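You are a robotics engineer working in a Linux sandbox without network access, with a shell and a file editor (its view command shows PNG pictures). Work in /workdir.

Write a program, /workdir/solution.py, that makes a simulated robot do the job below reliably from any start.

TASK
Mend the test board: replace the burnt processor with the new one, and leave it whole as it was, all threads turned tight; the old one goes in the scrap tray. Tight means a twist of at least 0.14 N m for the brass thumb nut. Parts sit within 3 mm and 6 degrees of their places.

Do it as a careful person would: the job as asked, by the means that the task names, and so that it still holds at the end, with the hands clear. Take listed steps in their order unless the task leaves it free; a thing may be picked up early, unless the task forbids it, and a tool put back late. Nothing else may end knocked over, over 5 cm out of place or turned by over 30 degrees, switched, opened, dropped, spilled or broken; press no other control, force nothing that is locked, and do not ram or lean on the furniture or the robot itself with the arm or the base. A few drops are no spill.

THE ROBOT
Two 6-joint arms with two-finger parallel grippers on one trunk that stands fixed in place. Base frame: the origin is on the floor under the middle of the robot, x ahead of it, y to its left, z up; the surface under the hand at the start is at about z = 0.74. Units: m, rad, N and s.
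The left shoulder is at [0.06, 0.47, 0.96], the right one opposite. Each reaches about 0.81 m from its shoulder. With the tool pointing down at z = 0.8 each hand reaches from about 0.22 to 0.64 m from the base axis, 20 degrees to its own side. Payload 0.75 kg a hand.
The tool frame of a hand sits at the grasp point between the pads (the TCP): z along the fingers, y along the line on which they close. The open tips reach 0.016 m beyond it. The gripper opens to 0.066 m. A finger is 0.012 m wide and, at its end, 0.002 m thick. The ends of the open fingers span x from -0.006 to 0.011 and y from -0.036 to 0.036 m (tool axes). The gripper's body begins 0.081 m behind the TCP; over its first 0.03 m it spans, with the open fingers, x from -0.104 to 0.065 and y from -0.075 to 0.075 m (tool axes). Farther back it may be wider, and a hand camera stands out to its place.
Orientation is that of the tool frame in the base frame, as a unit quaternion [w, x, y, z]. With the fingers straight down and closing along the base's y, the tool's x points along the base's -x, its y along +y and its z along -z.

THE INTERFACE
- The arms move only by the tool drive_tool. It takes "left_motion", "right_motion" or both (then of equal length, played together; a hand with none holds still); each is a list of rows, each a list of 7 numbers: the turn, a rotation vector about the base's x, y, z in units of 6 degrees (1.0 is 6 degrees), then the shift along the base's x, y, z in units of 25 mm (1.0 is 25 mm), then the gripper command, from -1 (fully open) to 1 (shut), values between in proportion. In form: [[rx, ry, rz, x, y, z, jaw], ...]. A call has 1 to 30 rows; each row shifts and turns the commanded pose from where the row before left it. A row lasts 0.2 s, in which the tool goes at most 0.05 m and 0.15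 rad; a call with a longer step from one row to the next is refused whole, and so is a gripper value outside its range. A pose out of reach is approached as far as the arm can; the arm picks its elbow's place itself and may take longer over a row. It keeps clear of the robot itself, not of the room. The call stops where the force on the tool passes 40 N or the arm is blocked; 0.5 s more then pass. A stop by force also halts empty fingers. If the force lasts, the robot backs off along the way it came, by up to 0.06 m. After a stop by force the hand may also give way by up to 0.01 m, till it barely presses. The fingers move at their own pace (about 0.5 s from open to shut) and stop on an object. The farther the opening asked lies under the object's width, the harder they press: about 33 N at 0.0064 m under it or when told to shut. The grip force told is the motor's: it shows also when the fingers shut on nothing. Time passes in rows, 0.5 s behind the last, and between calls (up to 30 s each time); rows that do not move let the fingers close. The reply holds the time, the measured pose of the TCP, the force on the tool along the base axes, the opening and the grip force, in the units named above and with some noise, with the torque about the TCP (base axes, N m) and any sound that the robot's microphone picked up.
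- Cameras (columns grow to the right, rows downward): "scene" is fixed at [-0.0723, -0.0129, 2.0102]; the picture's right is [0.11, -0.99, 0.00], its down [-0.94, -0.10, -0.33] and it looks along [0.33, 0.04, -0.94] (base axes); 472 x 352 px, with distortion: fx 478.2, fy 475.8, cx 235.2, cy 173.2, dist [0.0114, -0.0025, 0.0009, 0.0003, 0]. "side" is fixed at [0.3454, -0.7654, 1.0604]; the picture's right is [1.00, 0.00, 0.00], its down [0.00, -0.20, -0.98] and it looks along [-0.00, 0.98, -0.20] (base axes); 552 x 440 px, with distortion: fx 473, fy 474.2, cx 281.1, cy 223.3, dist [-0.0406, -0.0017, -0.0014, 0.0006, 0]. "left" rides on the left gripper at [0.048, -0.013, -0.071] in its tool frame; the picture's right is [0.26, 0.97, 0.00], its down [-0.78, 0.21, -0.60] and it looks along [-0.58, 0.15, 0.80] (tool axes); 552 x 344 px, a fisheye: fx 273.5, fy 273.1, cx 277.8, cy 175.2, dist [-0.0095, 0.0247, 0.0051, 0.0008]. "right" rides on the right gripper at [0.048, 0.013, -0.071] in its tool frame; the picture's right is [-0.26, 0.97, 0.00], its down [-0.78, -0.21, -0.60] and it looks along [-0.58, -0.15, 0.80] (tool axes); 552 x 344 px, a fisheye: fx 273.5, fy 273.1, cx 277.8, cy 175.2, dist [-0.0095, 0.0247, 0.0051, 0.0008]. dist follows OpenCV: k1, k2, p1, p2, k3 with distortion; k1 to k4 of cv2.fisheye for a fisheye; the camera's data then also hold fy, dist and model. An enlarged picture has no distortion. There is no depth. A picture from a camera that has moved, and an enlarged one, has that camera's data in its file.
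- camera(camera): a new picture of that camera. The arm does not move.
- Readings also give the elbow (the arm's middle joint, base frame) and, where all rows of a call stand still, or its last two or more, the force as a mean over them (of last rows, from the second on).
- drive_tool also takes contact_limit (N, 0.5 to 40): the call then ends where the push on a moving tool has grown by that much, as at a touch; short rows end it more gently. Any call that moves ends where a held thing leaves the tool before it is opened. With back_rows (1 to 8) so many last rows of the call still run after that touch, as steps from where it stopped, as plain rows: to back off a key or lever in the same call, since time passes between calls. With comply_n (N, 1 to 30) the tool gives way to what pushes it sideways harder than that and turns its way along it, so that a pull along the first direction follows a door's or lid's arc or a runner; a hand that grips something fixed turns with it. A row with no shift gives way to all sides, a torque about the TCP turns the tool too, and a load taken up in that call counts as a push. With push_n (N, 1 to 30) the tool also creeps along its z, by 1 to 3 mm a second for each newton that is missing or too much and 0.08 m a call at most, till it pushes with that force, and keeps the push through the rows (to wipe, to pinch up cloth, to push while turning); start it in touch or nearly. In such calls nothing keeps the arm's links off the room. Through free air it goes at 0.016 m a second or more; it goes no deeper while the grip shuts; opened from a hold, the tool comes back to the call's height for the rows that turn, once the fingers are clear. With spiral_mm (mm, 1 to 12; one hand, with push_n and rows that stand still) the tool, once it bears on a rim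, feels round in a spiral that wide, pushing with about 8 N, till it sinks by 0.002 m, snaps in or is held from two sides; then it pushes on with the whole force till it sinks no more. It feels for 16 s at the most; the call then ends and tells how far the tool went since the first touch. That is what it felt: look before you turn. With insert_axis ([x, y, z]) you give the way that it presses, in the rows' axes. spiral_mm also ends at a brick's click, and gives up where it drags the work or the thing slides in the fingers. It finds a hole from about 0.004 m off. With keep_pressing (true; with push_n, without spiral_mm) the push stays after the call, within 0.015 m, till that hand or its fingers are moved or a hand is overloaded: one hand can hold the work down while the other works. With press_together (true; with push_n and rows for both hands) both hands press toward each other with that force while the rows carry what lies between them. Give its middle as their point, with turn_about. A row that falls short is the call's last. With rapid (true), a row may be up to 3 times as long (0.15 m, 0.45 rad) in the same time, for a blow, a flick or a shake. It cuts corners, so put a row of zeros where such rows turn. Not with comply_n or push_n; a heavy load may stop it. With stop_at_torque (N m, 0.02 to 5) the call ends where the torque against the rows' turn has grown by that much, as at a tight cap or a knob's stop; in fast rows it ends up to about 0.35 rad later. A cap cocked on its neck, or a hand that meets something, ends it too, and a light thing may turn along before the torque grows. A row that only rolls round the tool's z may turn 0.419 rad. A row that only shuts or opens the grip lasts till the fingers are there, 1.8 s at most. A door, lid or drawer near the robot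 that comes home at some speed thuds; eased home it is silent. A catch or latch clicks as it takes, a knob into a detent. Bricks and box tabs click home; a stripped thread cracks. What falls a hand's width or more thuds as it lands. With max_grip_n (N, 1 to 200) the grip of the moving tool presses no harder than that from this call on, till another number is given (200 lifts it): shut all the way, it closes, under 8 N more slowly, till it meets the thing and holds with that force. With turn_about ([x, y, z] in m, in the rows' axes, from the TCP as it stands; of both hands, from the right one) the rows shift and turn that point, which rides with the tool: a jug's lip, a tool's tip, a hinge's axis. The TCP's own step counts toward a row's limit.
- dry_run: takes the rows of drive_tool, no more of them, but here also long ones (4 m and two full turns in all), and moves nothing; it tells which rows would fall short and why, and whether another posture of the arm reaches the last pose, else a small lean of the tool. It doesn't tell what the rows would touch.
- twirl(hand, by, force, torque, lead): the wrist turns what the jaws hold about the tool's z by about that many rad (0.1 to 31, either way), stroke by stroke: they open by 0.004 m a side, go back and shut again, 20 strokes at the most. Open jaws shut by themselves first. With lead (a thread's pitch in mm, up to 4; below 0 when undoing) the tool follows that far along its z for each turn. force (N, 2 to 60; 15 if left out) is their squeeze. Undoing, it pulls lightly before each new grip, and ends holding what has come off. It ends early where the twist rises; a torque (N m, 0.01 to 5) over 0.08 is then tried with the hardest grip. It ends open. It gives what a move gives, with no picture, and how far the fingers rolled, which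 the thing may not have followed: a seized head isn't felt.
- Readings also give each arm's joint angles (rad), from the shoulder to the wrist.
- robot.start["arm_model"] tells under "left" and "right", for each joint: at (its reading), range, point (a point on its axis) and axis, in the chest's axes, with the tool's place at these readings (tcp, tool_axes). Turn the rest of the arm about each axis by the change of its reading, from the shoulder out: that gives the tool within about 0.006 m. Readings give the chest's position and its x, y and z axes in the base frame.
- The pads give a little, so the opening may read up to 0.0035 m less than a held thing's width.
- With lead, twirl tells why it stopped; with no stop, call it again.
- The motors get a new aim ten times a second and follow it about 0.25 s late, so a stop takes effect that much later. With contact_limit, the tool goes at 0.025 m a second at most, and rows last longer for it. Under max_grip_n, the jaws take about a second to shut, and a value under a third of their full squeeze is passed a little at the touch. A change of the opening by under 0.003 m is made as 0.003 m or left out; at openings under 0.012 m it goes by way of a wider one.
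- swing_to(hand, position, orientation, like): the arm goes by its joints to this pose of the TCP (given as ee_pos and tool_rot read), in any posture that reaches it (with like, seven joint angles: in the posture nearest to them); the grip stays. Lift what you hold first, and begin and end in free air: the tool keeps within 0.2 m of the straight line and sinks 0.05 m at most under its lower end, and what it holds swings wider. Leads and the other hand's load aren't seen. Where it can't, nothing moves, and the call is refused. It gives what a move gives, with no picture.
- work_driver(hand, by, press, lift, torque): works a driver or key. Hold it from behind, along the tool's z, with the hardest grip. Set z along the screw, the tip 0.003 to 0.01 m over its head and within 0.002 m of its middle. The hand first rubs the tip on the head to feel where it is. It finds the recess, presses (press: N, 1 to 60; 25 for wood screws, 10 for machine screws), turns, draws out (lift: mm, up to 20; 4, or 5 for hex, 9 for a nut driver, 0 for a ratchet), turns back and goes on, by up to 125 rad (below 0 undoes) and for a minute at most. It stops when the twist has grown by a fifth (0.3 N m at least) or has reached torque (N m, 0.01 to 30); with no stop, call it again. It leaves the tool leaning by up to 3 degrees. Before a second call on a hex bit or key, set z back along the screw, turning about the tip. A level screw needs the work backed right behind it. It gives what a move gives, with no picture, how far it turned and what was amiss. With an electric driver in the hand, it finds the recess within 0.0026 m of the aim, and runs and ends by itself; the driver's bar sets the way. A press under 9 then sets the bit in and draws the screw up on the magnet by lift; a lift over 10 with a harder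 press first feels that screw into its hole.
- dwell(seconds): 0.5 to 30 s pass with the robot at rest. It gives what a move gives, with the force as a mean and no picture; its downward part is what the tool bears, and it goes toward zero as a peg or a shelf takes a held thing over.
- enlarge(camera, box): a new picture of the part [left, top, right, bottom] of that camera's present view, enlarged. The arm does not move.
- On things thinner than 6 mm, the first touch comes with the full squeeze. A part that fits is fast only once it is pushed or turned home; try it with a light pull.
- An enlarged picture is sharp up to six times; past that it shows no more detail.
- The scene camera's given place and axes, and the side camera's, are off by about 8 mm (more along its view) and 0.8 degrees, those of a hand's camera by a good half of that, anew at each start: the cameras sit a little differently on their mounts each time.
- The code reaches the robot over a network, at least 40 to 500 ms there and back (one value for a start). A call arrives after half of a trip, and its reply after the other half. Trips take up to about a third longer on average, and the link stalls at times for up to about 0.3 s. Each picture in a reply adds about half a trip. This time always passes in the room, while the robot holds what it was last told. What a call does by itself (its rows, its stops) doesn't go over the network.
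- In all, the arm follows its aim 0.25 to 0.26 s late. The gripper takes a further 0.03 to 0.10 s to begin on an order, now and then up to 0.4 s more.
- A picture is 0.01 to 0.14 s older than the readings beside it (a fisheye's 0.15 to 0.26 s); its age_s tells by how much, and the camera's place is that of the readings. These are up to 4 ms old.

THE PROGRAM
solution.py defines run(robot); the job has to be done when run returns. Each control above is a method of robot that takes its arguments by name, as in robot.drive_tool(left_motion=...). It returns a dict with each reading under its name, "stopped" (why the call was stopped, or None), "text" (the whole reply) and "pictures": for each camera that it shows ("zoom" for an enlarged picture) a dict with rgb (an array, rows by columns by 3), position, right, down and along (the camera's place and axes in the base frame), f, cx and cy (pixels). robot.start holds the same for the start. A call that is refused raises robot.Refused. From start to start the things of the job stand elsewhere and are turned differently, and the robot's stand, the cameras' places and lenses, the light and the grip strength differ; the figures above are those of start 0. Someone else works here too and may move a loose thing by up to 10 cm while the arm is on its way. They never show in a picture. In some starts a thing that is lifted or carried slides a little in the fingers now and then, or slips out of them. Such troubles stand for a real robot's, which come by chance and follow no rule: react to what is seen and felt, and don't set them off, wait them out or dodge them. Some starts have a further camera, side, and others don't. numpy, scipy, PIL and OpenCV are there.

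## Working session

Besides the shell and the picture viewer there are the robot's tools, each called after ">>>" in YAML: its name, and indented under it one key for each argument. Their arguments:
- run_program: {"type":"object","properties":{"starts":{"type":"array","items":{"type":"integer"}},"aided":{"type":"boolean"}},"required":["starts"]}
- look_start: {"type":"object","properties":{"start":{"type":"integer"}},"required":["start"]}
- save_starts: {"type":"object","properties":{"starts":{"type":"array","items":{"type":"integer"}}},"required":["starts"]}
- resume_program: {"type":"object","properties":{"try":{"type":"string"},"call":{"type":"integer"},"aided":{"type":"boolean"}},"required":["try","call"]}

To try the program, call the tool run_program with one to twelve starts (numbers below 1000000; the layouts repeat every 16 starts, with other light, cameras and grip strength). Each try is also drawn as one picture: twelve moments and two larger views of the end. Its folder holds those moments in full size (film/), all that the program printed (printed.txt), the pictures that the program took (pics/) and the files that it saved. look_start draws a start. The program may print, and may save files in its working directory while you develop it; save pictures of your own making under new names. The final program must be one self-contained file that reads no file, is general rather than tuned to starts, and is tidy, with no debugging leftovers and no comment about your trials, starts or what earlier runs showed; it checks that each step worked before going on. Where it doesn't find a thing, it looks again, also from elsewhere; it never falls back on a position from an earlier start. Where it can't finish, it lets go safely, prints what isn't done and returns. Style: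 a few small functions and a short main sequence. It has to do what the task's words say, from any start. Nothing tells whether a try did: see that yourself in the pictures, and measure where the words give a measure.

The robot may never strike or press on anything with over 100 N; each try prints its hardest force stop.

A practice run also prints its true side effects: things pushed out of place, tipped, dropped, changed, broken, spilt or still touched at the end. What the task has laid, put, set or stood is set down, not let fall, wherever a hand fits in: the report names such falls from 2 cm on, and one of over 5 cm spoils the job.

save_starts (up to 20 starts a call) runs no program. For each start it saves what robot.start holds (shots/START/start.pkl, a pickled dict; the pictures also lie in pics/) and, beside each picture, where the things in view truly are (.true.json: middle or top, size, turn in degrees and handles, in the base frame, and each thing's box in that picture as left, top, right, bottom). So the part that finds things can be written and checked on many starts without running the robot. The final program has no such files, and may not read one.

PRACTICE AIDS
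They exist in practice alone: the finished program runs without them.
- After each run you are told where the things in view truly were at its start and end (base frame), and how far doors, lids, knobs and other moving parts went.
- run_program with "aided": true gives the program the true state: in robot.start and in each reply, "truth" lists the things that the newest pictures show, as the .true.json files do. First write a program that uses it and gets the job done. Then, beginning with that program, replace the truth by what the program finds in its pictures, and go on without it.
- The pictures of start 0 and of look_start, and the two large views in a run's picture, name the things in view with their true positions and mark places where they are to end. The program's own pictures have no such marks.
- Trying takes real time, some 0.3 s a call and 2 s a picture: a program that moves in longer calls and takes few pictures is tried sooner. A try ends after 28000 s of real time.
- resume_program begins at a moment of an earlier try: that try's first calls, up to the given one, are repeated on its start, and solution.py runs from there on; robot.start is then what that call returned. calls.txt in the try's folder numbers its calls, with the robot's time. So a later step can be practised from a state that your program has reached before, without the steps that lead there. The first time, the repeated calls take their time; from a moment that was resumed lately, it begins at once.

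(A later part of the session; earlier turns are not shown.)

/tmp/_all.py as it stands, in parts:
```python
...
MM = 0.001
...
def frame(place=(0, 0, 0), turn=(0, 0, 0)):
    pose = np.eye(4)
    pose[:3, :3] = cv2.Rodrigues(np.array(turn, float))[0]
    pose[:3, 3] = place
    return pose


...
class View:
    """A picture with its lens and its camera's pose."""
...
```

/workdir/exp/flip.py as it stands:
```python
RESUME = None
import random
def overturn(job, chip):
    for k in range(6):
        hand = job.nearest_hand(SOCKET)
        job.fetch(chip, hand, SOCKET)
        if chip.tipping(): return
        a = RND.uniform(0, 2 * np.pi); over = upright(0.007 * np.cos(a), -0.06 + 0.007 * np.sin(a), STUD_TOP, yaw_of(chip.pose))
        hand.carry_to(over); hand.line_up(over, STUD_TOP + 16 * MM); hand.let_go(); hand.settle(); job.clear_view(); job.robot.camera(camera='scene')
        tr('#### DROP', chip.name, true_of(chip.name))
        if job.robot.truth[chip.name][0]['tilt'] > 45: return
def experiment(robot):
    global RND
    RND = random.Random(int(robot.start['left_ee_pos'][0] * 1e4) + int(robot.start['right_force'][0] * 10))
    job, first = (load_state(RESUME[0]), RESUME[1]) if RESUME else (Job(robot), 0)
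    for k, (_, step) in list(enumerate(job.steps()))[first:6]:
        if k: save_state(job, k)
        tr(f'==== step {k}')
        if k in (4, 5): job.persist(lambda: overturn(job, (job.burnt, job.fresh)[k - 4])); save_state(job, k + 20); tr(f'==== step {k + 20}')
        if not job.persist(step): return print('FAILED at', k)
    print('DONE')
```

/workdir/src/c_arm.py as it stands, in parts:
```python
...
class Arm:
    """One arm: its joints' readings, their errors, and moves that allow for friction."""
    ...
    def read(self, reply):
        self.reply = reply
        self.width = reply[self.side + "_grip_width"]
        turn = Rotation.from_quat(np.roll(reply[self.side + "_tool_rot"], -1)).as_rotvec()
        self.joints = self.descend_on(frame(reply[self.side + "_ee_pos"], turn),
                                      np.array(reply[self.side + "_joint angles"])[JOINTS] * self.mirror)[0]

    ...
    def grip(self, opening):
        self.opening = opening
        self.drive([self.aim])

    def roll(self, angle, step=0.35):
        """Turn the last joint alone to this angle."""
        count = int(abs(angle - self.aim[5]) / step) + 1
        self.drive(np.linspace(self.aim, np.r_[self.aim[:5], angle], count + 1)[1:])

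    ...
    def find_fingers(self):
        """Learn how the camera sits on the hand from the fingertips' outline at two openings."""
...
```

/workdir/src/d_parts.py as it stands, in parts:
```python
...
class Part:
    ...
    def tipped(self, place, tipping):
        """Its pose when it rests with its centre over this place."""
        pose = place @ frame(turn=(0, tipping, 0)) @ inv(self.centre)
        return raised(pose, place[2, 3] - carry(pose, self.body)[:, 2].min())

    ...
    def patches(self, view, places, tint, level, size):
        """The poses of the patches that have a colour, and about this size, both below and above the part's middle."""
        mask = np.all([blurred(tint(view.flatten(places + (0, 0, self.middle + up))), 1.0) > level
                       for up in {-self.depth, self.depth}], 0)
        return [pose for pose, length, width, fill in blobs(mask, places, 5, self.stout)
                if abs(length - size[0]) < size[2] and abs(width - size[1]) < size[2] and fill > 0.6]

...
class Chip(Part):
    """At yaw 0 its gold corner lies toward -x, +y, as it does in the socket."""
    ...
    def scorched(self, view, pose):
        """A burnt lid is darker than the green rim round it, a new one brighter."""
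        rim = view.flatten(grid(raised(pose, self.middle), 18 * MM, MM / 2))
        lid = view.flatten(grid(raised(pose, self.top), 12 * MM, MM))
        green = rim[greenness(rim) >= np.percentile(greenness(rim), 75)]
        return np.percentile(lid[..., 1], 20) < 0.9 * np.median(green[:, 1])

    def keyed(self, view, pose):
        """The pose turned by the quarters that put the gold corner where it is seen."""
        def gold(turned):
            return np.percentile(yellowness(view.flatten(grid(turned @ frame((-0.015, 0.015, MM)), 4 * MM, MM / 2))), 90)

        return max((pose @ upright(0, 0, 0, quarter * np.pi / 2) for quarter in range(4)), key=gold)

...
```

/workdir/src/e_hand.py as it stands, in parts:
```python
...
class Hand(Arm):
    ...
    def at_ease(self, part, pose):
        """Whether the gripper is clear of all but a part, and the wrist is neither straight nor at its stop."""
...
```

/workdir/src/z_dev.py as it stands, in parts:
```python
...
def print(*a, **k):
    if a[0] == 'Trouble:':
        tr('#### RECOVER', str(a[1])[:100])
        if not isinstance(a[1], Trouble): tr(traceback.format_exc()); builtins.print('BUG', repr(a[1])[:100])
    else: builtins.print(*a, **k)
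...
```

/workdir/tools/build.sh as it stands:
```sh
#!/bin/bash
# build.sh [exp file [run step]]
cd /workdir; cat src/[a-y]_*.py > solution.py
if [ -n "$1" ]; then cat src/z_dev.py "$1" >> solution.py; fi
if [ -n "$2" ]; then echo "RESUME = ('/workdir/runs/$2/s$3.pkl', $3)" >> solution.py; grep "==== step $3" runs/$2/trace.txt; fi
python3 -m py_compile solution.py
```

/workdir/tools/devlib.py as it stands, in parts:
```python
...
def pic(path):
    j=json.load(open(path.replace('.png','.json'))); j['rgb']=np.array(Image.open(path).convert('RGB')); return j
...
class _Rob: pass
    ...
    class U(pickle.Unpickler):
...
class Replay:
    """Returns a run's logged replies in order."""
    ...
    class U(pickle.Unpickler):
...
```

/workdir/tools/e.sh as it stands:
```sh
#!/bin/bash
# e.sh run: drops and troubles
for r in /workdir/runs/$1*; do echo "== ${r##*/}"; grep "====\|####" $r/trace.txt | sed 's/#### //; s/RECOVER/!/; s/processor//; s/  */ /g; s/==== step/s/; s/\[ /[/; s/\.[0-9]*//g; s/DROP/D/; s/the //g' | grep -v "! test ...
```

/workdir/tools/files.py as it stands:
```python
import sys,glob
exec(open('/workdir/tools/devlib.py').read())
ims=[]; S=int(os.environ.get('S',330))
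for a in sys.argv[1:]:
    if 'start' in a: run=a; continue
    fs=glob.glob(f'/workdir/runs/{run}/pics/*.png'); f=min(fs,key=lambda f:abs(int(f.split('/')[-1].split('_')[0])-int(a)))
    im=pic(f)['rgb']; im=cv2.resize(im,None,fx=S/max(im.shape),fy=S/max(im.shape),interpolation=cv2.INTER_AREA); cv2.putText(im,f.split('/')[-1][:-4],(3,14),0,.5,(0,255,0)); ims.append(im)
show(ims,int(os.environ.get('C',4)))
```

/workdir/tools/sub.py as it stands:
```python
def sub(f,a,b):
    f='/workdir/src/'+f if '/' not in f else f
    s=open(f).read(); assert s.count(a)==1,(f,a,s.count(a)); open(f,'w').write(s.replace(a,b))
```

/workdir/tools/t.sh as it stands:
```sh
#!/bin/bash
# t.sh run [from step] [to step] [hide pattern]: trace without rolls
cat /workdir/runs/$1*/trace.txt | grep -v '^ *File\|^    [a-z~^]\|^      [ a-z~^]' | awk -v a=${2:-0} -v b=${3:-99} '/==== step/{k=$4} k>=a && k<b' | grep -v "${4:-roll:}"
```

```bash
cd /workdir && tools/e.sh 069; tools/t.sh 069 4 99 "roll:\|check_hold\|sink:\|set_aside" | cut -c1-170 | head -90
```

```text
== 069_start409

s4 437 D burnt T:(-7,-18,19 y227 t172)
s5 562 D new T:(-4,-12,18 y188 t173)
s25 644 ! left hand is held back
 378 ==== step 4
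 382 find: burnt processor [-0.   0.2 19. ] y-0.0 t0.0 T:(0,0,19 y0 t0)
 389 fit: burnt processor [ 0.1 -0.2 18.8] y0.2 t1.2 d[-0.1  0.1 -0.2] m0.94 of 1 T:(0,0,19 y0 t0)
 395 fit: burnt processor [-0.1 -0.1 19. ] y0.2 t0.4 d[-0.1  0.1  0.2] m0.84 of 1 T:(0,0,19 y0 t0)
 407 lower: l [ 0.9 -3.9 36.7] y-89.9 t179.7 F[-2.2  2.  10.8] w32.0 g0.1 off [ 0.9 -0.7  0. ]
 409 close_on: l [ 0.4 -4.2 36.7] y-89.9 t179.8 F[ 3.8 -3.2  8.7] w28.0 g33.0
 411 fit: burnt processor [ 0.   0.3 42.3] y0.2 t0.7 d[ 0.2 -0.8 -0.9] m0.85 of 15 T:(0,1,43 y0 t0)
 416 fit: burnt processor [ -5.4 -53.3  55. ] y0.1 t0.8 d[ 0.1 -0.1 -0.2] m0.98 of 1 T:(-6,-53,55 y0 t1)
 420 fit: burnt processor [ -4.1 -53.7  57.9] y0.0 t0.4 d[ 0. -0. -0.] m0.96 of 1 T:(-4,-53,59 y0 t1)
 430 trim: 10 calls, miss [ 0.4  0.3 -0.4]
 437 #### DROP burnt processor  T:(-7,-18,19 y227 t172)
 437 ==== step 24
 438 find: scrap tray [  13.1 -201.     0. ] y-56.0 t0.0 T:(12,-200,0 y34 t0)
 441 find: burnt processor [  0.1 -18.5   4.4] y-41.7 t180.0 T:(-7,-18,19 y227 t172)
 442 find: burnt processor [  0.3 -18.6   4.4] y-41.6 t180.0 T:(-7,-18,19 y227 t172)
 449 fit: burnt processor [ -6.2 -17.5  25.2] y-42.5 t174.0 d[-5.   2.4 20.8] m0.88 of 1 T:(-7,-18,19 y227 t172)
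 459 fit: burnt processor [ -6.8 -18.   26.2] y-42.9 t172.8 d[-0.6 -0.5  1. ] m0.86 of 1 T:(-7,-18,19 y227 t172)
 469 lower: l [ -8.1 -19.6  36.4] y-133.1 t172.6 F[ 1.  -1.   4.8] w44.8 g0.1 off [-0.6 -0.6 -4.4]
 470 close_on: l [ -9.1 -18.9  36.2] y-133.0 t172.5 F[-3.   3.1  7.6] w36.4 g33.0
 472 fit: burnt processor [ -7. -17.  51.] y-42.8 t172.2 d[-0.2 -0.5 -0.6] m0.93 of 1 T:(-7,-17,44 y227 t172)
 478 locate: FAILED
 479 fit: burnt processor [   5.1 -190.    44.4] y34.6 t161.5 d[ 0.3 -0.3 -0.2] m0.93 of 1 T:(4,-190,33 y-56 t161)
 480 fit: scrap tray [  14.2 -202.6    0.1] y-55.8 t0.7 d[ 1.2 -1.6  0.1] m0.91 of 1 T:(12,-200,0 y34 t0)
 482 fit: burnt processor [   5.4 -190.4   51.9] y34.7 t160.6 d[-0.  0.  0.] m0.93 of 1 T:(4,-190,40 y-56 t160)
 486 locate: FAILED
 487 fit: burnt processor [   7.  -191.4   43.6] y34.1 t161.2 d[ 0.  -0.  -0.1] m0.93 of 1 T:(6,-191,32 y-56 t161)
 489 fit: burnt processor [   6.4 -191.    19.8] y34.3 t161.3 d[-0.   0.   0.1] m0.93 of 1 T:(5,-190,7 y-56 t161)
 494 lower: l [   7.7 -193.7   25.6] y-55.9 t160.1 F[ 2.6 -2.9  7.5] w36.4 g32.8 off [ 0.6 -1.6  0.2]
 501 find: scrap tray [  13. -201.    0.] y-55.9 t0.0 T:(12,-200,0 y34 t0)
 502 find: burnt processor [   8.4 -194.7    8.4] y34.2 t180.0 T:(7,-193,4 y-56 t180)
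 502 ==== step 5
 503 find: new processor [-112.6 -154.4    0. ] y-1.7 t0.0 T:(-115,-152,13 y-2 t0)
 510 fit: new processor [-114.9 -152.2   12.6] y-1.8 t1.8 d[-1.1  2.8 12.6] m0.98 of 1 T:(-115,-152,13 y-2 t0)
 516 fit: new processor [-114.1 -152.5   12.6] y-1.5 t1.7 d[ 0.7 -0.3  0. ] m0.92 of 1 T:(-115,-152,13 y-2 t0)
 529 trim: 13 calls, miss [ 0.6  1.9 -2.2]
 535 lower: l [-113.5 -156.1   30.6] y-91.5 t179.8 F[ 1.8 -2.4 12.4] w32.4 g0.1 off [ 0.7 -0.6  0.4]
 537 close_on: l [-113.3 -156.1   30.9] y-91.5 t179.6 F[ 3.6 -7.4  7.4] w28.0 g33.0
 539 fit: new processor [-112.9 -154.7   24.5] y-1.2 t1.3 d[ 0.2 -2.8 -0.2] m0.91 of 1 T:(-114,-154,25 y-2 t0)
 546 fit: new processor [  0.1 -53.4  58.5] y-1.7 t1.3 d[ 0.1  0.2 -0.2] m0.94 of 1 T:(0,-53,59 y-2 t1)
 550 fit: new processor [ -2.2 -52.5  57.2] y-1.8 t0.5 d[ 0.  -0.1 -0.2] m0.93 of 1 T:(-2,-52,58 y-2 t1)
 562 #### DROP new processor  T:(-4,-12,18 y188 t173)
 562 ==== step 25
 565 find: new processor [  3.3 -12.    4.4] y7.9 t180.0 T:(-4,-12,18 y188 t173)
 566 turning_place: left [-64. 186.   0.] y-150.0 t0.0
 567 find: new processor [  3.3 -12.1   4.4] y7.4 t180.0 T:(-4,-12,18 y188 t173)
 574 fit: new processor [ -4.  -11.4  25.4] y8.2 t172.9 d[-4.5 -3.3 21. ] m0.89 of 1 T:(-4,-12,18 y188 t173)
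 580 fit: new processor [ -3.9 -11.6  25.6] y8.2 t172.8 d[ 0.1 -0.2  0.2] m0.87 of 1 T:(-4,-12,18 y188 t173)
 590 trim: 10 calls, miss [-0.5  0.1 -0.2]
 600 lower: l [  1.2 -10.2  36.4] y8.3 t172.9 F[ 2.8 -1.4 11.8] w44.8 g0.6 off [ 0.5  0.3 -3.1]
 602 close_on: l [ 1.7 -8.3 36.6] y8.7 t172.9 F[-3.5  3.   6.2] w36.4 g33.0
 604 fit: new processor [-4.2 -7.8 51.3] y8.3 t172.8 d[0.5 0.3 0.1] m0.86 of 15 T:(-5,-9,44 y189 t173)
 612 fit: new processor [-62.7 186.2  30. ] y-149.9 t179.8 d[-0.  0. -0.] m0.88 of 1 T:(-62,186,26 y30 t179)
 614 fit: new processor [-63.4 185.8  13.3] y-149.9 t179.8 d[0.1 0.1 0.2] m0.89 of 1 T:(-63,186,9 y30 t180)
 621 lower: l [-67.1 183.6  15.9] y-149.6 t179.2 F[-5.5  3.2 16. ] w36.4 g32.8 off [ 0.7 -0.4 -0.3]
 631 fit: new processor [-63.5 185.8   3.7] y-149.8 t179.5 d[-0.   0.2 -0.8] m0.92 of 1 T:(-63,186,1 y30 t180)
 636    !! [drive_tool] None left hand out of reach, approached as far as the arm can=row 3 (row 3: the arm would meet the robot's body; short by 0.008 m and 0.0 rad)
 638    !! [drive_tool] None left hand out of reach, approached as far as the arm can=row 1 (row 1: the arm would meet the robot's body; short by 0.008 m and 0.0 rad)
 641 fit: new processor [-62.7 185.4   3.9] y-149.9 t179.1 d[ 0.8 -0.4  0.2] m0.93 of 1 T:(-63,186,1 y30 t180)
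 644 #### RECOVER the left hand is held back
 648 find: new processor [-62.9 186.5   4.4] y-149.7 t180.0 T:(-63,186,1 y30 t180)
 651 turning_place: left [-22. 228.   0.] y-150.0 t0.0
 652 find: new processor [-63.  186.5   4.4] y-149.5 t180.0 T:(-63,186,1 y30 t180)
 659 fit: new processor [-63.2 185.7   3.5] y-149.7 t178.8 d[-0.3  0.1 -0.9] m0.93 of 1 T:(-63,186,1 y30 t180)
 664 locate: FAILED
 665 fit: new processor [-63.  184.6   3.6] y-149.8 t179.5 d[ 0.1 -1.1  0.1] m0.92 of 1 T:(-63,186,1 y30 t180)
 675 lower: l [-61.4 182.   15.4] y-59.1 t179.0 F[-8.9  4.2 21. ] w44.0 g0.1 off [ 0.1  0.1 -2.6]
 677 close_on: l [-60.9 182.   15.4] y-59.6 t179.0 F[-1.5  3.   7.5] w36.4 g33.2
 679 fit: new processor [-60.5 185.   30.2] y-149.8 t179.8 d[ 0.3 -0.  -0.7] m0.90 of 1 T:(-60,186,27 y30 t180)
 684 fit: new processor [-19.4 228.5  31. ] y-149.7 t179.6 d[ 0.  -0.  -0.1] m0.89 of 1 T:(-20,229,28 y30 t180)
 686 fit: new processor [-21.4 229.   11.7] y-149.8 t179.7 d[-0.   0.   0.1] m0.90 of 1 T:(-22,230,8 y30 t180)
 692 lower: l [-19.  225.5  15.8] y-59.3 t178.9 F[-9.1  4.1 14.9] w36.4 g33.0 off [ 1.4  0.2 -1.1]
 702 fit: new processor [-21.5 228.7   3.9] y-149.5 t179.5 d[ 0.1  0.2 -0.5] m0.92 of 1 T:(-21,229,0 y30 t180)
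 712 fit: new processor [-20.8 228.6   3.8] y-149.6 t179.2 d[ 0.7 -0.  -0.1] m0.94 of 1 T:(-21,229,0 y30 t180)
 721 trim: 9 calls, miss [-0.1  0.6  0.9]
 729 lower: l [-36.4 218.9  13.3] y-149.2 t138.7 F[-19.3   6.6  26.4] w42.8 g0.0 off [-0.4 -0.9  1. ]
 731 close_on: l [-35.7 217.6  13.6] y-149.7 t138.7 F[-5.1 -0.4 10.2] w36.4 g33.1
 733 fit: new processor [-19.8 228.   31.1] y-148.2 t178.6 d[0.5 0.4 0. ] m0.91 of 1 T:(-20,228,27 y32 t179)
 738 locate: FAILED
 739 fit: new processor [-23.2 229.6  40.8] y-150.0 t75.7 d[-0.4 -0.4 -0.1] m0.87 of 15 T:(-21,229,23 y30 t78)
 741 fit: new processor [-22.7 227.4  23.6] y-150.0 t76.6 d[-0.3 -0.2  0. ] m0.91 of 1 T:(-21,227,6 y30 t78)
 746 lower: l [ -8.6 236.   33.7] y-150.6 t119.2 F[-10.3   3.   17.4] w36.4 g33.2 off [ 0.8  0.3 -1.1]
 755 find: new processor [ -5.1 235.9   0. ] y29.7 t0.0 T:(-4,236,0 y30 t0)
 760 locate: FAILED
 762 fit: new processor [ -7.9 237.5  -2.2] y29.7 t2.1 d[ 0.4 -0.5 -2.2] m0.99 of 1 T:(-4,236,0 y30 t0)
 767 locate: FAILED
 768 fit: new processor [ -7.2 236.7  -2.3] y29.8 t0.9 d[ 0.7 -0.8 -0.1] m0.86 of 1 T:(-4,236,0 y30 t0)
 780 lower: l [ -4.6 234.3  15.9] y-59.9 t179.3 F[-7.1  1.9 16.9] w32.0 g0.0 off [1.1 0.2 0.6]
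 782 close_on: l [ -4.  234.2  16. ] y-59.8 t179.4 F[-4.8  1.9 10.3] w28.0 g33.1
 784 fit: new processor [ -5.3 239.3  25.8] y30.4 t1.1 d[ 0.5 -0.5  0.1] m0.90 of 1 T:(-3,239,28 y30 t0)
 791 fit: new processor [-0.  -0.3 41.7] y0.2 t1.0 d[ 0.  -0.2 -0.3] m0.78 of 15 T:(0,0,42 y0 t0)
```

```bash
cd /workdir && ls runs | tail -3 && grep -n "def turning_place" -A18 src/f_job.py && tools/t.sh 069 25 99 "roll:\|check_hold\|sink:\|set_aside" | cut -c1-170 | tail -6; cp -r src bak/src_069
```

```text
067_start409
068_start409
069_start409
116:    def turning_place(self, part, hand):
117-        """A hand, this one if it may be, and a place on the mat where it can lean both ways over a part."""
118-        room = self.survey()
119-        mat = cv2.convexHull(MAT[room > 0][:, :2].astype(np.float32))
120-        spots = sorted(MAT[::14, ::14][room[::14, ::14] > 0.025], key=lambda spot: norm(spot - part.pose[:3, 3]))
121-        grip, tippings = part.grip(np.pi - part.leans[0]), np.pi - part.leans.sum() * np.array([0, 1, 0.25, 0.5, 0.75])
122-        for hand, spot, yaw in product((hand, self.other(hand)), spots, np.arange(0, 360, 15) * DEG):
123-            place = upright(*spot, yaw)
124-            ends = carry(place, [[0.15, 0, 0], [-0.11, 0, 0]])[:, :2].tolist()
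125-            if all(cv2.pointPolygonTest(mat, end, False) > 0 for end in ends) and all(
126-                    hand.at_ease(part, part.tipped(place, tipping) @ grip) for tipping in tippings):
127-                return hand, place
128-        raise Trouble(f"there is no room to turn the {part.name} over")
129-
130-    def hand_over(self, part, taker):
131-        """Have the other hand lay a part on the mat where this one reaches it."""
132-        giver = self.other(taker)
133-        place = self.set_aside(part, self.hands, part.pose[:2, 3])
134-        self.use(giver).pick(part, place)
 782 close_on: l [ -4.  234.2  16. ] y-59.8 t179.4 F[-4.8  1.9 10.3] w28.0 g33.1
 784 fit: new processor [ -5.3 239.3  25.8] y30.4 t1.1 d[ 0.5 -0.5  0.1] m0.90 of 1 T:(-3,239,28 y30 t0)
 791 fit: new processor [-0.  -0.3 41.7] y0.2 t1.0 d[ 0.  -0.2 -0.3] m0.78 of 15 T:(0,0,42 y0 t0)
 795 fit: new processor [-0.5  3.1 26.9] y-0.5 t1.4 d[-0.   0.2  0.4] m0.81 of 15 T:(0,3,27 y0 t2)
 805 lower: l [ 0.1 -3.4 36.7] y-89.9 t179.4 F[-4.   4.  11.7] w28.0 g32.9 off [ 0.1 -0.4 -0.5]
 811 fit: new processor [ 0.3  0.1 18.8] y0.0 t0.5 d[ 0.3  0.1 -0.2] m0.87 of 1 T:(0,0,19 y0 t0)
```

```bash
cd /workdir && (timeout 560 python3 tools/scenetest.py new; timeout 500 python3 tools/scenetest.py burnt) 2>&1 | cut -c1-600
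```

```text
Counter({'ok': 291, 'ok-other-plane': 255, 'miss-other-plane': 24, 'miss': 24})
err 50/90/99/max [0.45 0.93 4.81 5.05]
miss {'044:10': 1, '044:2': 1, '050:36': 1, '050:38': 1, '051:50': 1, '051:53': 2, '051:54': 2, '051:56': 1, '055:130': 3, '055:134': 8, '055:138': 1, '064:332': 2}
miss-other-plane {'044:10': 1, '044:2': 1, '050:36': 1, '050:38': 1, '051:50': 1, '051:53': 2, '051:54': 2, '051:56': 1, '055:130': 3, '055:134': 8, '055:138': 1, '064:332': 2}
Counter({'ok': 273, 'ok-other-plane': 228, 'yaw': 28, 'miss-other-plane': 10, 'miss': 10, 'false': 3})
err 50/90/99/max [0.44 1.24 3.9  4.06]
miss {'052:70': 3, '054:80': 2, '054:81': 5}
yaw {'051:58': 2, '054:80': 4, '054:81': 6, '054:93': 16}
false {'055:129': 3}
miss-other-plane {'052:70': 3, '054:80': 2, '054:81': 5}
```

```bash
cd /workdir && cat > /tmp/patch.py <<'EOF'
def sight(self, view, places):
    for level in (14, 8):
        found = [self.keyed(view, pose) for pose in self.patches(view, places, greenness, level, (0.038, 0.035, 0.011))
                 if self.scorched(view, pose) == self.burnt]
        if found:
            break
    return found
Chip.sight = sight
EOF
python3 -c "
import pickle
for k in ('new','burnt'):
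    R=pickle.load(open(f'/tmp/scene_{k}.pkl','rb')); seen=set()
    for r in R:
        if r[0] in ('miss','false','yaw') and (r[0],r[1]) not in seen: seen.add((r[0],r[1])); print(k,*r)
"
(timeout 250 python3 tools/scenetest.py new; timeout 250 python3 tools/scenetest.py burnt) 2>&1 | grep Counter; rm /tmp/patch.py
```

```text
new miss 044_start10 1157 [  0.   0. 761.] 0
new miss 044_start2 856 [  0.   0. 761.] 0
new miss 050_start36 608 [  0.   0. 761.] 0
new miss 050_start38 608 [  0.   0. 761.] 0
new miss 051_start50 704 [  0.   0. 761.] 0
new miss 051_start53 674 [  0.   0. 761.] 0
new miss 051_start54 768 [  0.   0. 761.] 0
new miss 051_start56 587 [  0.   0. 761.] 0
new miss 055_start130 1051 [  0.   0. 761.] 0
new miss 055_start134 567 [  0.   0. 761.] 0
new miss 055_start138 707 [  0.   0. 761.] 0
new miss 064_start332 764 [  0.   0. 761.] 0
burnt yaw 051_start58 420 [-151.  -17.  753.] 29 2.812502394963621
burnt miss 052_start70 975 [  0.   0. 761.] 0
burnt miss 054_start80 357 [  0.   0. 761.] 0
burnt yaw 054_start80 626 [  0.   0. 761.] 0 3.764748426080336
burnt yaw 054_start81 473 [  0.   0. 761.] 0 4.919974337203014
burnt miss 054_start81 941 [  0.   0. 761.] 0
burnt yaw 054_start93 353 [  0.   0. 761.] 0 0.6117325938573709
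burnt false 055_start129 454 [-29. -97. 744.]
Counter({'ok': 291, 'ok-other-plane': 255, 'miss-other-plane': 24, 'miss': 24})
Counter({'ok': 273, 'ok-other-plane': 228, 'yaw': 28, 'miss-other-plane': 10, 'miss': 10})
```

```bash
cd /workdir && python3 - <<'EOF'
import pickle
S=pickle.load(open('scenes.pkl','rb'))
for e in S:
    if e['run']=='055_start129' and e['n']==454:
        print([(t['name'],(t['c']*1000).round(),t['tilt']) for t in e['T'] if 'processor' in t['name']])
EOF
cat > /tmp/e.py <<'EOF'
exec(open('/workdir/tools/sub.py').read())
sub('f_job.py', '''        grip, tippings = part.grip(np.pi - part.leans[0]), np.pi - part.leans.sum() * np.array([0, 1, 0.25, 0.5, 0.75])
''', '''        path = [part.tipped(np.eye(4), np.pi - share * part.leans.sum()) @ part.grip(np.pi - part.leans[0])
                for share in (0, 1, 0.25, 0.5, 0.75)]
        path += [pose @ frame((0, 0, -0.08)) for pose in path[:2]]
''')
sub('f_job.py', '''            if all(cv2.pointPolygonTest(mat, end, False) > 0 for end in ends) and all(
                    hand.at_ease(part, part.tipped(place, tipping) @ grip) for tipping in tippings):
''', '''            if (all(cv2.pointPolygonTest(mat, end, False) > 0 for end in ends)
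                    and all(hand.at_ease(part, place @ pose) for pose in path)):
''')
EOF
python3 /tmp/e.py; grep -n "!! .*robot's body" runs/0[56]*/trace.txt | cut -c1-120 | awk -F: '{print $1}' | uniq -c
```

```text
[('new processor', array([-32., -96., 751.]), 153), ('burnt processor', array([  11., -167.,  746.]), 0)]
     25 runs/051_start61/trace.txt
     16 runs/052_start77/trace.txt
     36 runs/053_start77/trace.txt
      2 runs/069_start409/trace.txt
```

```bash
cd /workdir && tools/build.sh exp/flip.py
```

```text
(no output)
```

>>> run_program:
  starts: [214,210,221,218,209,223]
  aided: true

```text
start 214: the program ran to its end; ended at 210 s after 284 calls; force stops 0; side effects: none; picture: runs/070_start214/film.png
truly, at the start (base frame, m): new processor middle [0.311, -0.234, 0.755], turned -104.0 degrees; finned aluminium block middle [0.462, -0.038, 0.78], turned -90.0 degrees; black clamp bar middle [0.462, -0.038, 0.773], turned -90.0 degrees; brass thumb nut middle [0.462, 0.022, 0.788], turned -90.0 degrees; brass thumb nut middle [0.462, -0.098, 0.788], turned -90.0 degrees; rig scrap top [0.457, -0.213, 0.744], turned -103.0 degrees; scrap tray middle [0.457, -0.213, 0.751], turned -103.0 degrees; disk caddy middle [0.437, -0.413, 0.745], turned -87.0 degrees; pink chip rest middle [0.311, -0.234, 0.746], turned -104.0 degrees; black blower middle [0.317, -0.415, 0.745], turned -98.0 degrees; copper heat pipe middle [0.547, -0.508, 0.753], turned -90.0 degrees; pink chip rest middle [0.312, 0.167, 0.746], turned -90.0 degrees; pink cooler rest middle [0.547, -0.51, 0.748], turned -90.0 degrees; test board leaflet middle [0.742, -0.147, 0.873], turned -92.0 degrees; blue main board middle [0.377, -0.56, 0.748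], turned -88.0 degrees; left lid hinge middle [0.647, -0.545, 0.766], turned -95.0 degrees
truly, at the end (base frame, m): new processor middle [0.311, -0.234, 0.755], turned -104.0 degrees; finned aluminium block middle [0.462, -0.038, 0.78], turned -90.0 degrees; black clamp bar middle [0.462, -0.038, 0.773], turned -90.0 degrees; brass thumb nut middle [0.462, 0.022, 0.788], turned -90.0 degrees; brass thumb nut middle [0.462, -0.098, 0.788], turned -90.0 degrees; rig scrap top [0.457, -0.213, 0.744], turned -103.0 degrees; pink chip rest middle [0.312, 0.167, 0.746], turned -90.0 degrees; swab tube middle [0.365, 0.357, 0.781], turned -90.0 degrees; green swab lid middle [0.365, 0.413, 0.748], turned -90.0 degrees; blue main board middle [0.377, -0.56, 0.748], turned -88.0 degrees; black blower middle [0.317, -0.415, 0.745], turned -98.0 degrees; yellow dusting brush middle [0.365, 0.47, 0.785], turned -90.0 degrees; disk caddy middle [0.437, -0.413, 0.745], turned -87.0 degrees; copper heat pipe middle [0.547, -0.508, 0.753], turned -90.0 degrees; orange spray cap middle [0.365, 0.525, 0.752], turned -90.0 degrees; pink cooler rest middle [0.547, -0.51, 0.748], turned -90.0 degrees
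FAILED at 0

start 210: the program ran to its end; ended at 1414 s after 1075 calls; force stops 0; side effects: none; picture: runs/070_start210/film.png
truly, at the start (base frame, m): new processor middle [0.342, 0.041, 0.755], turned -93.0 degrees; finned aluminium block middle [0.462, 0.212, 0.78], turned -90.0 degrees; black clamp bar middle [0.462, 0.212, 0.773], turned -90.0 degrees; brass thumb nut middle [0.462, 0.272, 0.788], turned -90.0 degrees; brass thumb nut middle [0.462, 0.152, 0.788], turned -90.0 degrees; rig scrap top [0.487, 0.012, 0.744], turned -90.0 degrees; pink chip rest middle [0.342, 0.041, 0.746], turned -93.0 degrees; pink chip rest middle [0.312, 0.417, 0.746], turned -90.0 degrees; black blower middle [0.317, -0.165, 0.745], turned -98.0 degrees; disk caddy middle [0.437, -0.163, 0.745], turned -87.0 degrees; scrap tray middle [0.487, 0.012, 0.751], turned -90.0 degrees; swab tube middle [0.365, 0.607, 0.781], turned -90.0 degrees; blue main board middle [0.377, -0.31, 0.748], turned -88.0 degrees; copper heat pipe middle [0.547, -0.258, 0.753], turned -90.0 degrees; test board leaflet middle [0.691, 0.194, 0.873], turned -91.0 degrees
truly, at the end (base frame, m): new processor middle [0.342, 0.041, 0.755], turned -93.0 degrees; finned aluminium block middle [0.306, 0.253, 0.757], turned -90.0 degrees; black clamp bar middle [0.306, 0.253, 0.75], turned -90.0 degrees; brass thumb nut middle [0.423, 0.348, 0.75], turned 69.0 degrees; brass thumb nut middle [0.416, 0.08, 0.75], turned 53.0 degrees; burnt processor middle [0.467, 0.167, 0.77], turned -136.0 degrees; rig scrap top [0.487, 0.012, 0.744], turned -90.0 degrees; disk caddy middle [0.437, -0.163, 0.745], turned -87.0 degrees; copper heat pipe middle [0.547, -0.258, 0.753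], turned -90.0 degrees; pink cooler rest middle [0.547, -0.26, 0.748], turned -90.0 degrees; black blower middle [0.317, -0.165, 0.745], turned -98.0 degrees; blue main board middle [0.377, -0.31, 0.748], turned -88.0 degrees; swab tube middle [0.365, 0.607, 0.781], turned -90.0 degrees; scrap tray middle [0.487, 0.012, 0.751], turned -90.0 degrees; left lid hinge middle [0.647, -0.295, 0.766], turned -95.0 degrees; pink chip rest middle [0.312, 0.417, 0.746], turned -90.0 degrees
FAILED at 4

start 221: the program ran to its end; ended at 837 s after 620 calls; force stops 0; side effects: none; picture: runs/070_start221/film.png
truly, at the start (base frame, m): new processor middle [0.278, -0.009, 0.755], turned -59.0 degrees; finned aluminium block middle [0.362, 0.212, 0.78], turned -90.0 degrees; black clamp bar middle [0.362, 0.212, 0.773], turned -90.0 degrees; brass thumb nut middle [0.362, 0.272, 0.788], turned -90.0 degrees; brass thumb nut middle [0.362, 0.152, 0.788], turned -90.0 degrees; rig scrap top [0.387, 0.012, 0.744], turned -90.0 degrees; pink chip rest middle [0.278, -0.009, 0.746], turned -59.0 degrees; scrap tray middle [0.387, 0.012, 0.751], turned -90.0 degrees; disk caddy middle [0.337, -0.163, 0.745], turned -87.0 degrees; black blower middle [0.217, -0.165, 0.745], turned -98.0 degrees; swab tube middle [0.265, 0.607, 0.781], turned -90.0 degrees; pink chip rest middle [0.212, 0.417, 0.746], turned -90.0 degrees; test board leaflet middle [0.601, 0.12, 0.873], turned -84.0 degrees; copper heat pipe middle [0.447, -0.258, 0.753], turned -90.0 degrees; green swab lid middle [0.265, 0.663, 0.748], turned -90.0 degrees; yellow dusting brush middle [0.265, 0.72, 0.785], turned -90.0 degrees
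truly, at the end (base frame, m): new processor middle [0.294, 0.112, 0.747], turned -89.0 degrees; finned aluminium block middle [0.382, 0.409, 0.757], turned -90.0 degrees; black clamp bar middle [0.382, 0.408, 0.75], turned -90.0 degrees; brass thumb nut middle [0.316, 0.345, 0.75], turned 66.0 degrees; brass thumb nut middle [0.316, 0.077, 0.75], turned 71.0 degrees; burnt processor middle [0.382, 0.021, 0.746], turned 0.0 degrees; rig scrap top [0.387, 0.012, 0.744], turned -90.0 degrees; swab tube middle [0.265, 0.607, 0.781], turned -90.0 degrees; pink chip rest middle [0.212, 0.417, 0.746], turned -90.0 degrees; green swab lid middle [0.265, 0.663, 0.748], turned -90.0 degrees; yellow dusting brush middle [0.265, 0.72, 0.785], turned -90.0 degrees; blue main board middle [0.277, -0.31, 0.748], turned -88.0 degrees; orange spray cap middle [0.265, 0.775, 0.752], turned -90.0 degrees; right lid hinge middle [0.547, -0.365, 0.766], turned -85.0 degrees; white cleaning caddy middle [0.45, 0.74, 0.754], turned -90.0 degrees; blue spray bottle middle [0.265, 0.835, 0.793], turned -90.0 degrees
FAILED at 5

start 218: the program ran to its end; ended at 938 s after 845 calls; force stops 0; side effects: none; picture: runs/070_start218/film.png
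truly, at the start (base frame, m): new processor middle [0.315, -0.034, 0.755], turned -96.0 degrees; finned aluminium block middle [0.462, 0.062, 0.78], turned -90.0 degrees; black clamp bar middle [0.462, 0.062, 0.773], turned -90.0 degrees; brass thumb nut middle [0.462, 0.122, 0.788], turned -90.0 degrees; brass thumb nut middle [0.462, 0.002, 0.788], turned -90.0 degrees; rig scrap top [0.487, -0.138, 0.744], turned -90.0 degrees; scrap tray middle [0.487, -0.138, 0.751], turned -90.0 degrees; pink chip rest middle [0.315, -0.034, 0.746], turned -96.0 degrees; disk caddy middle [0.437, -0.313, 0.745], turned -87.0 degrees; black blower middle [0.317, -0.315, 0.745], turned -98.0 degrees; pink chip rest middle [0.312, 0.267, 0.746], turned -90.0 degrees; copper heat pipe middle [0.547, -0.408, 0.753], turned -90.0 degrees; pink cooler rest middle [0.547, -0.41, 0.748], turned -90.0 degrees; blue main board middle [0.377, -0.46, 0.748], turned -88.0 degrees; test board leaflet middle [0.72, 0.113, 0.873], turned -90.0 degrees; swab tube middle [0.365, 0.457, 0.781], turned -90.0 degrees
truly, at the end (base frame, m): new processor middle [0.462, 0.062, 0.761], turned -91.0 degrees; finned aluminium block middle [0.302, 0.104, 0.757], turned -89.0 degrees; black clamp bar middle [0.302, 0.102, 0.75], turned -89.0 degrees; brass thumb nut middle [0.423, 0.195, 0.75], turned 64.0 degrees; brass thumb nut middle [0.26, -0.004, 0.75], turned 80.0 degrees; burnt processor middle [0.475, -0.145, 0.746], turned -87.0 degrees; rig scrap top [0.482, -0.139, 0.744], turned -90.0 degrees; pink chip rest middle [0.315, -0.034, 0.746], turned -96.0 degrees; scrap tray middle [0.482, -0.139, 0.751], turned -90.0 degrees; test board leaflet middle [0.72, 0.113, 0.873], turned -90.0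 degrees; pink chip rest middle [0.312, 0.267, 0.746], turned -90.0 degrees; blue main board middle [0.377, -0.46, 0.748], turned -88.0 degrees; black blower middle [0.317, -0.315, 0.745], turned -98.0 degrees; disk caddy middle [0.437, -0.313, 0.745], turned -87.0 degrees; pink cooler rest middle [0.547, -0.41, 0.748], turned -90.0 degrees; copper heat pipe middle [0.547, -0.408, 0.753], turned -90.0 degrees
DONE

start 209: the program ran to its end; ended at 737 s after 574 calls; force stops 0; side effects: none; picture: runs/070_start209/film.png
truly, at the start (base frame, m): new processor middle [0.31, 0.062, 0.755], turned -91.0 degrees; finned aluminium block middle [0.412, 0.212, 0.78], turned -90.0 degrees; black clamp bar middle [0.412, 0.212, 0.773], turned -90.0 degrees; brass thumb nut middle [0.412, 0.272, 0.788], turned -90.0 degrees; brass thumb nut middle [0.412, 0.152, 0.788], turned -90.0 degrees; rig scrap top [0.424, 0.036, 0.744], turned 24.0 degrees; pink chip rest middle [0.31, 0.062, 0.746], turned -91.0 degrees; scrap tray middle [0.424, 0.036, 0.751], turned 24.0 degrees; disk caddy middle [0.387, -0.163, 0.745], turned -87.0 degrees; black blower middle [0.267, -0.165, 0.745], turned -98.0 degrees; pink chip rest middle [0.262, 0.417, 0.746], turned -90.0 degrees; swab tube middle [0.315, 0.607, 0.781], turned -90.0 degrees; copper heat pipe middle [0.497, -0.258, 0.753], turned -90.0 degrees; test board leaflet middle [0.655, 0.116, 0.873], turned -88.0 degrees; pink cooler rest middle [0.497, -0.26, 0.748], turned -90.0 degrees; blue main board middle [0.327, -0.31, 0.748], turned -88.0 degrees
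truly, at the end (base frame, m): new processor middle [0.414, 0.184, 0.761], turned 76.0 degrees; finned aluminium block middle [0.364, 0.405, 0.757], turned -90.0 degrees; black clamp bar middle [0.364, 0.405, 0.75], turned -90.0 degrees; brass thumb nut middle [0.428, 0.346, 0.75], turned 64.0 degrees; brass thumb nut middle [0.342, 0.001, 0.75], turned 79.0 degrees; burnt processor middle [0.417, 0.045, 0.746], turned -66.0 degrees; rig scrap top [0.423, 0.039, 0.744], turned 24.0 degrees; swab tube middle [0.315, 0.607, 0.781], turned -90.0 degrees; pink chip rest middle [0.262, 0.417, 0.746], turned -90.0 degrees; green swab lid middle [0.315, 0.663, 0.748], turned -90.0 degrees; yellow dusting brush middle [0.315, 0.72, 0.785], turned -90.0 degrees; blue main board middle [0.327, -0.31, 0.748], turned -88.0 degrees; orange spray cap middle [0.315, 0.775, 0.752], turned -90.0 degrees; blue spray bottle middle [0.315, 0.835, 0.793], turned -90.0 degrees; white cleaning caddy middle [0.5, 0.74, 0.754], turned -90.0 degrees; right lid hinge middle [0.597, -0.365, 0.766], turned -85.0 degrees
FAILED at 5

start 223: the program ran to its end; ended at 1024 s after 895 calls; force stops 0; side effects: none; picture: runs/070_start223/film.png
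truly, at the start (base frame, m): new processor middle [0.283, -0.02, 0.755], turned -110.0 degrees; finned aluminium block middle [0.362, 0.212, 0.78], turned -90.0 degrees; black clamp bar middle [0.362, 0.212, 0.773], turned -90.0 degrees; brass thumb nut middle [0.362, 0.272, 0.788], turned -90.0 degrees; brass thumb nut middle [0.362, 0.152, 0.788], turned -90.0 degrees; rig scrap top [0.387, 0.012, 0.744], turned -90.0 degrees; scrap tray middle [0.387, 0.012, 0.751], turned -90.0 degrees; pink chip rest middle [0.283, -0.02, 0.746], turned -110.0 degrees; disk caddy middle [0.337, -0.163, 0.745], turned -87.0 degrees; black blower middle [0.217, -0.165, 0.745], turned -98.0 degrees; copper heat pipe middle [0.447, -0.258, 0.753], turned -90.0 degrees; pink cooler rest middle [0.447, -0.26, 0.748], turned -90.0 degrees; pink chip rest middle [0.212, 0.417, 0.746], turned -90.0 degrees; test board leaflet middle [0.665, 0.196, 0.873], turned -86.0 degrees; swab tube middle [0.265, 0.607, 0.781], turned -90.0 degrees; blue main board middle [0.277, -0.31, 0.748], turned -88.0 degrees
truly, at the end (base frame, m): new processor middle [0.362, 0.212, 0.761], turned -90.0 degrees; finned aluminium block middle [0.338, 0.406, 0.757], turned -90.0 degrees; black clamp bar middle [0.338, 0.406, 0.75], turned -90.0 degrees; brass thumb nut middle [0.31, 0.075, 0.75], turned 65.0 degrees; brass thumb nut middle [0.261, 0.074, 0.75], turned 79.0 degrees; burnt processor middle [0.381, 0.022, 0.746], turned -90.0 degrees; rig scrap top [0.386, 0.012, 0.744], turned -90.0 degrees; scrap tray middle [0.386, 0.012, 0.751], turned -90.0 degrees; pink chip rest middle [0.284, -0.02, 0.746], turned -110.0 degrees; pink chip rest middle [0.212, 0.417, 0.746], turned -90.0 degrees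; test board leaflet middle [0.665, 0.196, 0.873], turned -86.0 degrees; blue main board middle [0.277, -0.31, 0.748], turned -88.0 degrees; disk caddy middle [0.337, -0.163, 0.745], turned -87.0 degrees; right lid hinge middle [0.547, -0.365, 0.766], turned -85.0 degrees; black blower middle [0.217, -0.165, 0.745], turned -98.0 degrees; pink cooler rest middle [0.447, -0.26, 0.748], turned -90.0 degrees
DONE
```

```bash
cd /workdir && tools/e.sh 070; grep -H "turning_place\|!! " runs/070*/trace.txt | cut -c10-150
```

```text
== 070_start209

s4 432 D burnt T:(43,-71,14 y9 t180)
s5 552 D new T:(2,-28,12 y166 t158)
s25 556 ! there is no room to turn new over+++++++++
== 070_start210

s4 429 D burnt T:(5,-45,14 y-46 t55)
s24 490 ! burnt is not at its last place
s24 579 ! burnt is nowhere to be seen
s24 632 ! burnt is not at its last place
s24 703 ! burnt is nowhere to be seen
s24 756 ! burnt is not at its last place
s24 827 ! burnt is nowhere to be seen
s24 880 ! burnt is not at its last place
s24 951 ! burnt is nowhere to be seen
s241004 ! burnt is not at its last place
s241075 ! burnt is nowhere to be seen
== 070_start214

s0 32 ! left camera does not see its fingers+++++++++
== 070_start218

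s4 437 D burnt T:(-24,-60,14 y17 t21)
s4 494 D burnt T:(10,-7,18 y149 t173)
s5 686 D new T:(-63,-64,19 y-20 t170)
== 070_start221

s4 423 D burnt T:(-24,-76,14 y17 t0)
s4 475 D burnt T:(15,-43,11 y128 t146)
s5 598 D new T:(-68,-100,-2 y1 t159)
s25 602 ! there is no room to turn new over+++++++++
== 070_start223

s4 443 D burnt T:(50,-60,12 y41 t160)
s24 481 ! fingers missed burnt 
s5 617 D new T:(-7,-58,60 y-20 t1)
s5 642 ! something is in way at new 
s25 678 ! stopped in row 3 (left hand): held thing left tool; commanded pose is now measured o
s25 705 ! left hand is held back++
s25 818 ! stopped in row 5 (left hand): held thing left tool; commanded pose is now measured o
start209/trace.txt: 556    xx turning_place: there is no room to turn the new processor over
start209/trace.txt: 558    xx turning_place: there is no room to turn the new processor over
start209/trace.txt: 560    xx turning_place: there is no room to turn the new processor over
start209/trace.txt: 562    xx turning_place: there is no room to turn the new processor over
start209/trace.txt: 564    xx turning_place: there is no room to turn the new processor over
start209/trace.txt: 566    xx turning_place: there is no room to turn the new processor over
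start209/trace.txt: 568    xx turning_place: there is no room to turn the new processor over
start209/trace.txt: 570    xx turning_place: there is no room to turn the new processor over
start209/trace.txt: 572    xx turning_place: there is no room to turn the new processor over
start209/trace.txt: 574    xx turning_place: there is no room to turn the new processor over
start218/trace.txt: 690 turning_place: left [-64. 186.   0.] y15.0 t0.0
start221/trace.txt: 602    xx turning_place: there is no room to turn the new processor over
start221/trace.txt: 604    xx turning_place: there is no room to turn the new processor over
start221/trace.txt: 606    xx turning_place: there is no room to turn the new processor over
start221/trace.txt: 608    xx turning_place: there is no room to turn the new processor over
start221/trace.txt: 610    xx turning_place: there is no room to turn the new processor over
start221/trace.txt: 612    xx turning_place: there is no room to turn the new processor over
start221/trace.txt: 614    xx turning_place: there is no room to turn the new processor over
start221/trace.txt: 616    xx turning_place: there is no room to turn the new processor over
start221/trace.txt: 618    xx turning_place: there is no room to turn the new processor over
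start221/trace.txt: 620    xx turning_place: there is no room to turn the new processor over
start223/trace.txt: 677    !! [drive_tool] stopped in row 3 (left hand): the held thing left the tool; the commanded pose is now the 
start223/trace.txt: 704    !! [drive_tool] None left hand out of reach, approached as far as the arm can=row 1 (row 1: the arm can't take tha
start223/trace.txt: 767    !! [drive_tool] None left hand out of reach, approached as far as the arm can=row 1 (row 1: the arm can't take tha
start223/trace.txt: 817    !! [drive_tool] stopped in row 5 (left hand): the held thing left the tool; the commanded pose is now the 
```

```bash
cd /workdir && ls runs/070_start214/pics | grep png | sort -n | head -24 | tr '\n' ' '; S=380 C=3 python3 tools/files.py 070_start214 $(ls runs/070_start214/pics | grep png | sort -n | sed -n '14,19p' | cut -d_ -f1)
```

```text
000_left.png 000_right.png 000_scene.png 000_side.png 003_scene.png 004_zoom.png 005_zoom.png 006_zoom.png 007_zoom.png 008_zoom.png 009_zoom.png 010_zoom.png 011_zoom.png 012_zoom.png 013_zoom.png 014_zoom.png 019_zoom.png 021_zoom.png 026_zoom.png 028_zoom.png 033_zoom.png 035_zoom.png 038_scene.png 039_zoom.png 
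```

View /tmp/m.png

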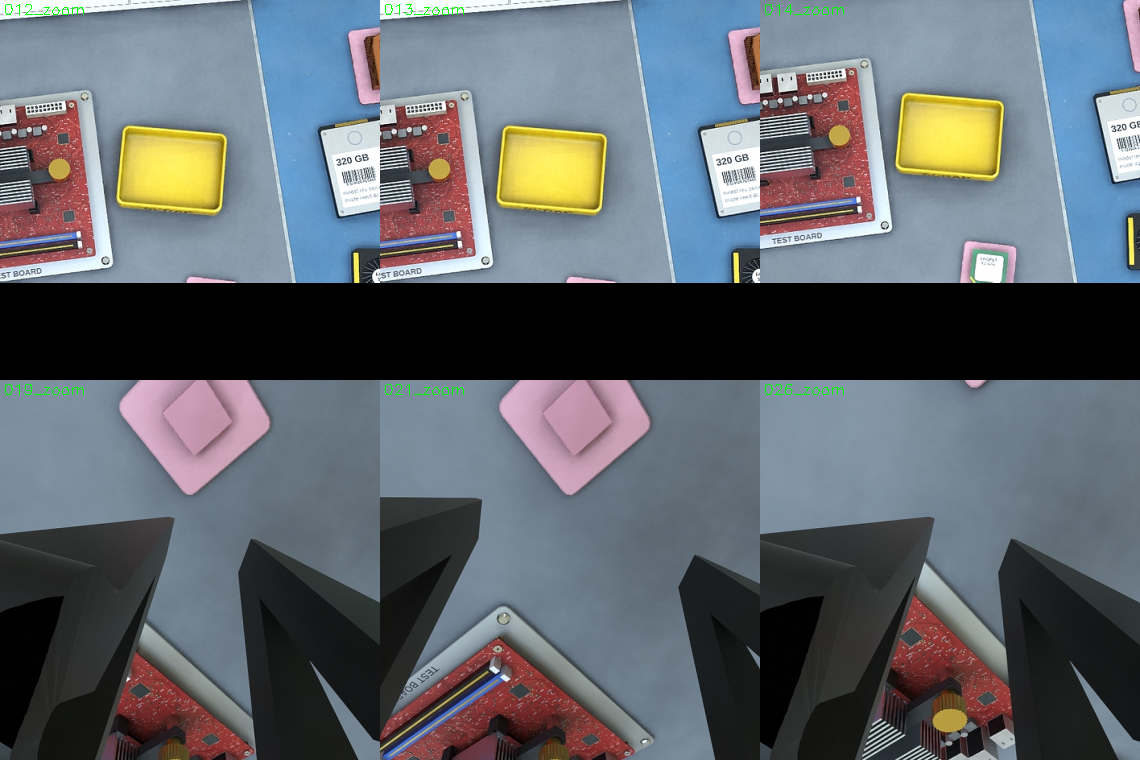

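```bash
cd /workdir && cat > tools/mkfingers.py <<'EOF'
exec(open('/workdir/tools/devlib.py').read())
F=[]
for f in sorted(glob.glob('runs/0[4-9]*/log.pkl')):
    run=f.split('/')[1]
    try: r=Replay(run,0)
    except Exception: continue
    es=[e for e in r.log if e[1]=='enlarge' and list(e[2]['box'])==[150,40,400,240] and e[0] in r.files]
    for a,b in list(zip(es[::2],es[1::2]))[:4]:
        side=a[2]['camera']; rep=a[3]
        tool=frame(rep[side+'_ee_pos'],Rotation.from_quat(np.roll(rep[side+'_tool_rot'],-1)).as_rotvec())
        F.append(dict(run=run,side=side,n=a[0],mount=inv(tool)@View(pic(r.files[a[0]])).pose,shots=[(r.files[e[0]],e[3][side+'_grip_width']) for e in (a,b)]))
pickle.dump(F,open('fingers.pkl','wb')); print(len(F),len({(e['run'].split('_')[1],e['side']) for e in F}))
EOF
cat > tools/fingertest.py <<'EOF'
import sys
exec(open('/workdir/tools/devlib.py').read())
if os.path.exists('/tmp/patch.py'): exec(open('/tmp/patch.py').read())
from multiprocessing import Pool
cv2.setNumThreads(1)
F=pickle.load(open('fingers.pkl','rb')); U={}
for e in F: U.setdefault((e['run'].split('_')[1],e['side']),e)
_fo=fit_outlines; LAST=[]
def fit_outlines(*a):
    r=_fo(*a); LAST.append(r); return r
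def one(e,mount=None):
    a=Arm.__new__(Arm); a.mount=e['mount'] if mount is None else mount; it=iter(e['shots']); LAST.clear()
    def grip(o): a.path,a.width=next(it)
    a.grip=grip; a.snap=lambda box: View(pic(a.path))
    ok=a.find_fingers(); return ok,max(m for _,m in LAST),a.mount
if __name__=='__main__':
    E=list(U.values()); R=Pool(2).map(one,E); pickle.dump((E,R),open('/tmp/fingers_out.pkl','wb'))
    print('match',np.percentile([r[1] for r in R],[0,5,25,50,100]),len(R))
    for e,r in zip(E,R):
        if r[1]<0.6: print(e['run'],e['side'],round(r[1],2),e['mount'][:3,3]/MM,r[2][:3,3]/MM)
    for s in ('left','right'):
        G=np.array([e['mount'][:3,3] for e,r in zip(E,R) if r[0] and e['side']==s])/MM; T=np.array([r[2][:3,3] for e,r in zip(E,R) if r[0] and e['side']==s])/MM
        print(s,'given',G.mean(0),G.std(0),'fitted',T.mean(0),T.std(0),'diff',(T-G).std(0),abs(T-G).max(0))
EOF
python3 tools/mkfingers.py && time python3 tools/fingertest.py
```

```text
Traceback (most recent call last):
  File "/workdir/tools/mkfingers.py", line 10, in <module>
    tool=frame(rep[side+'_ee_pos'],Rotation.from_quat(np.roll(rep[side+'_tool_rot'],-1)).as_rotvec())
               ~~~^^^^^^^^^^^^^^^^
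KeyError: 'left_ee_pos'
```

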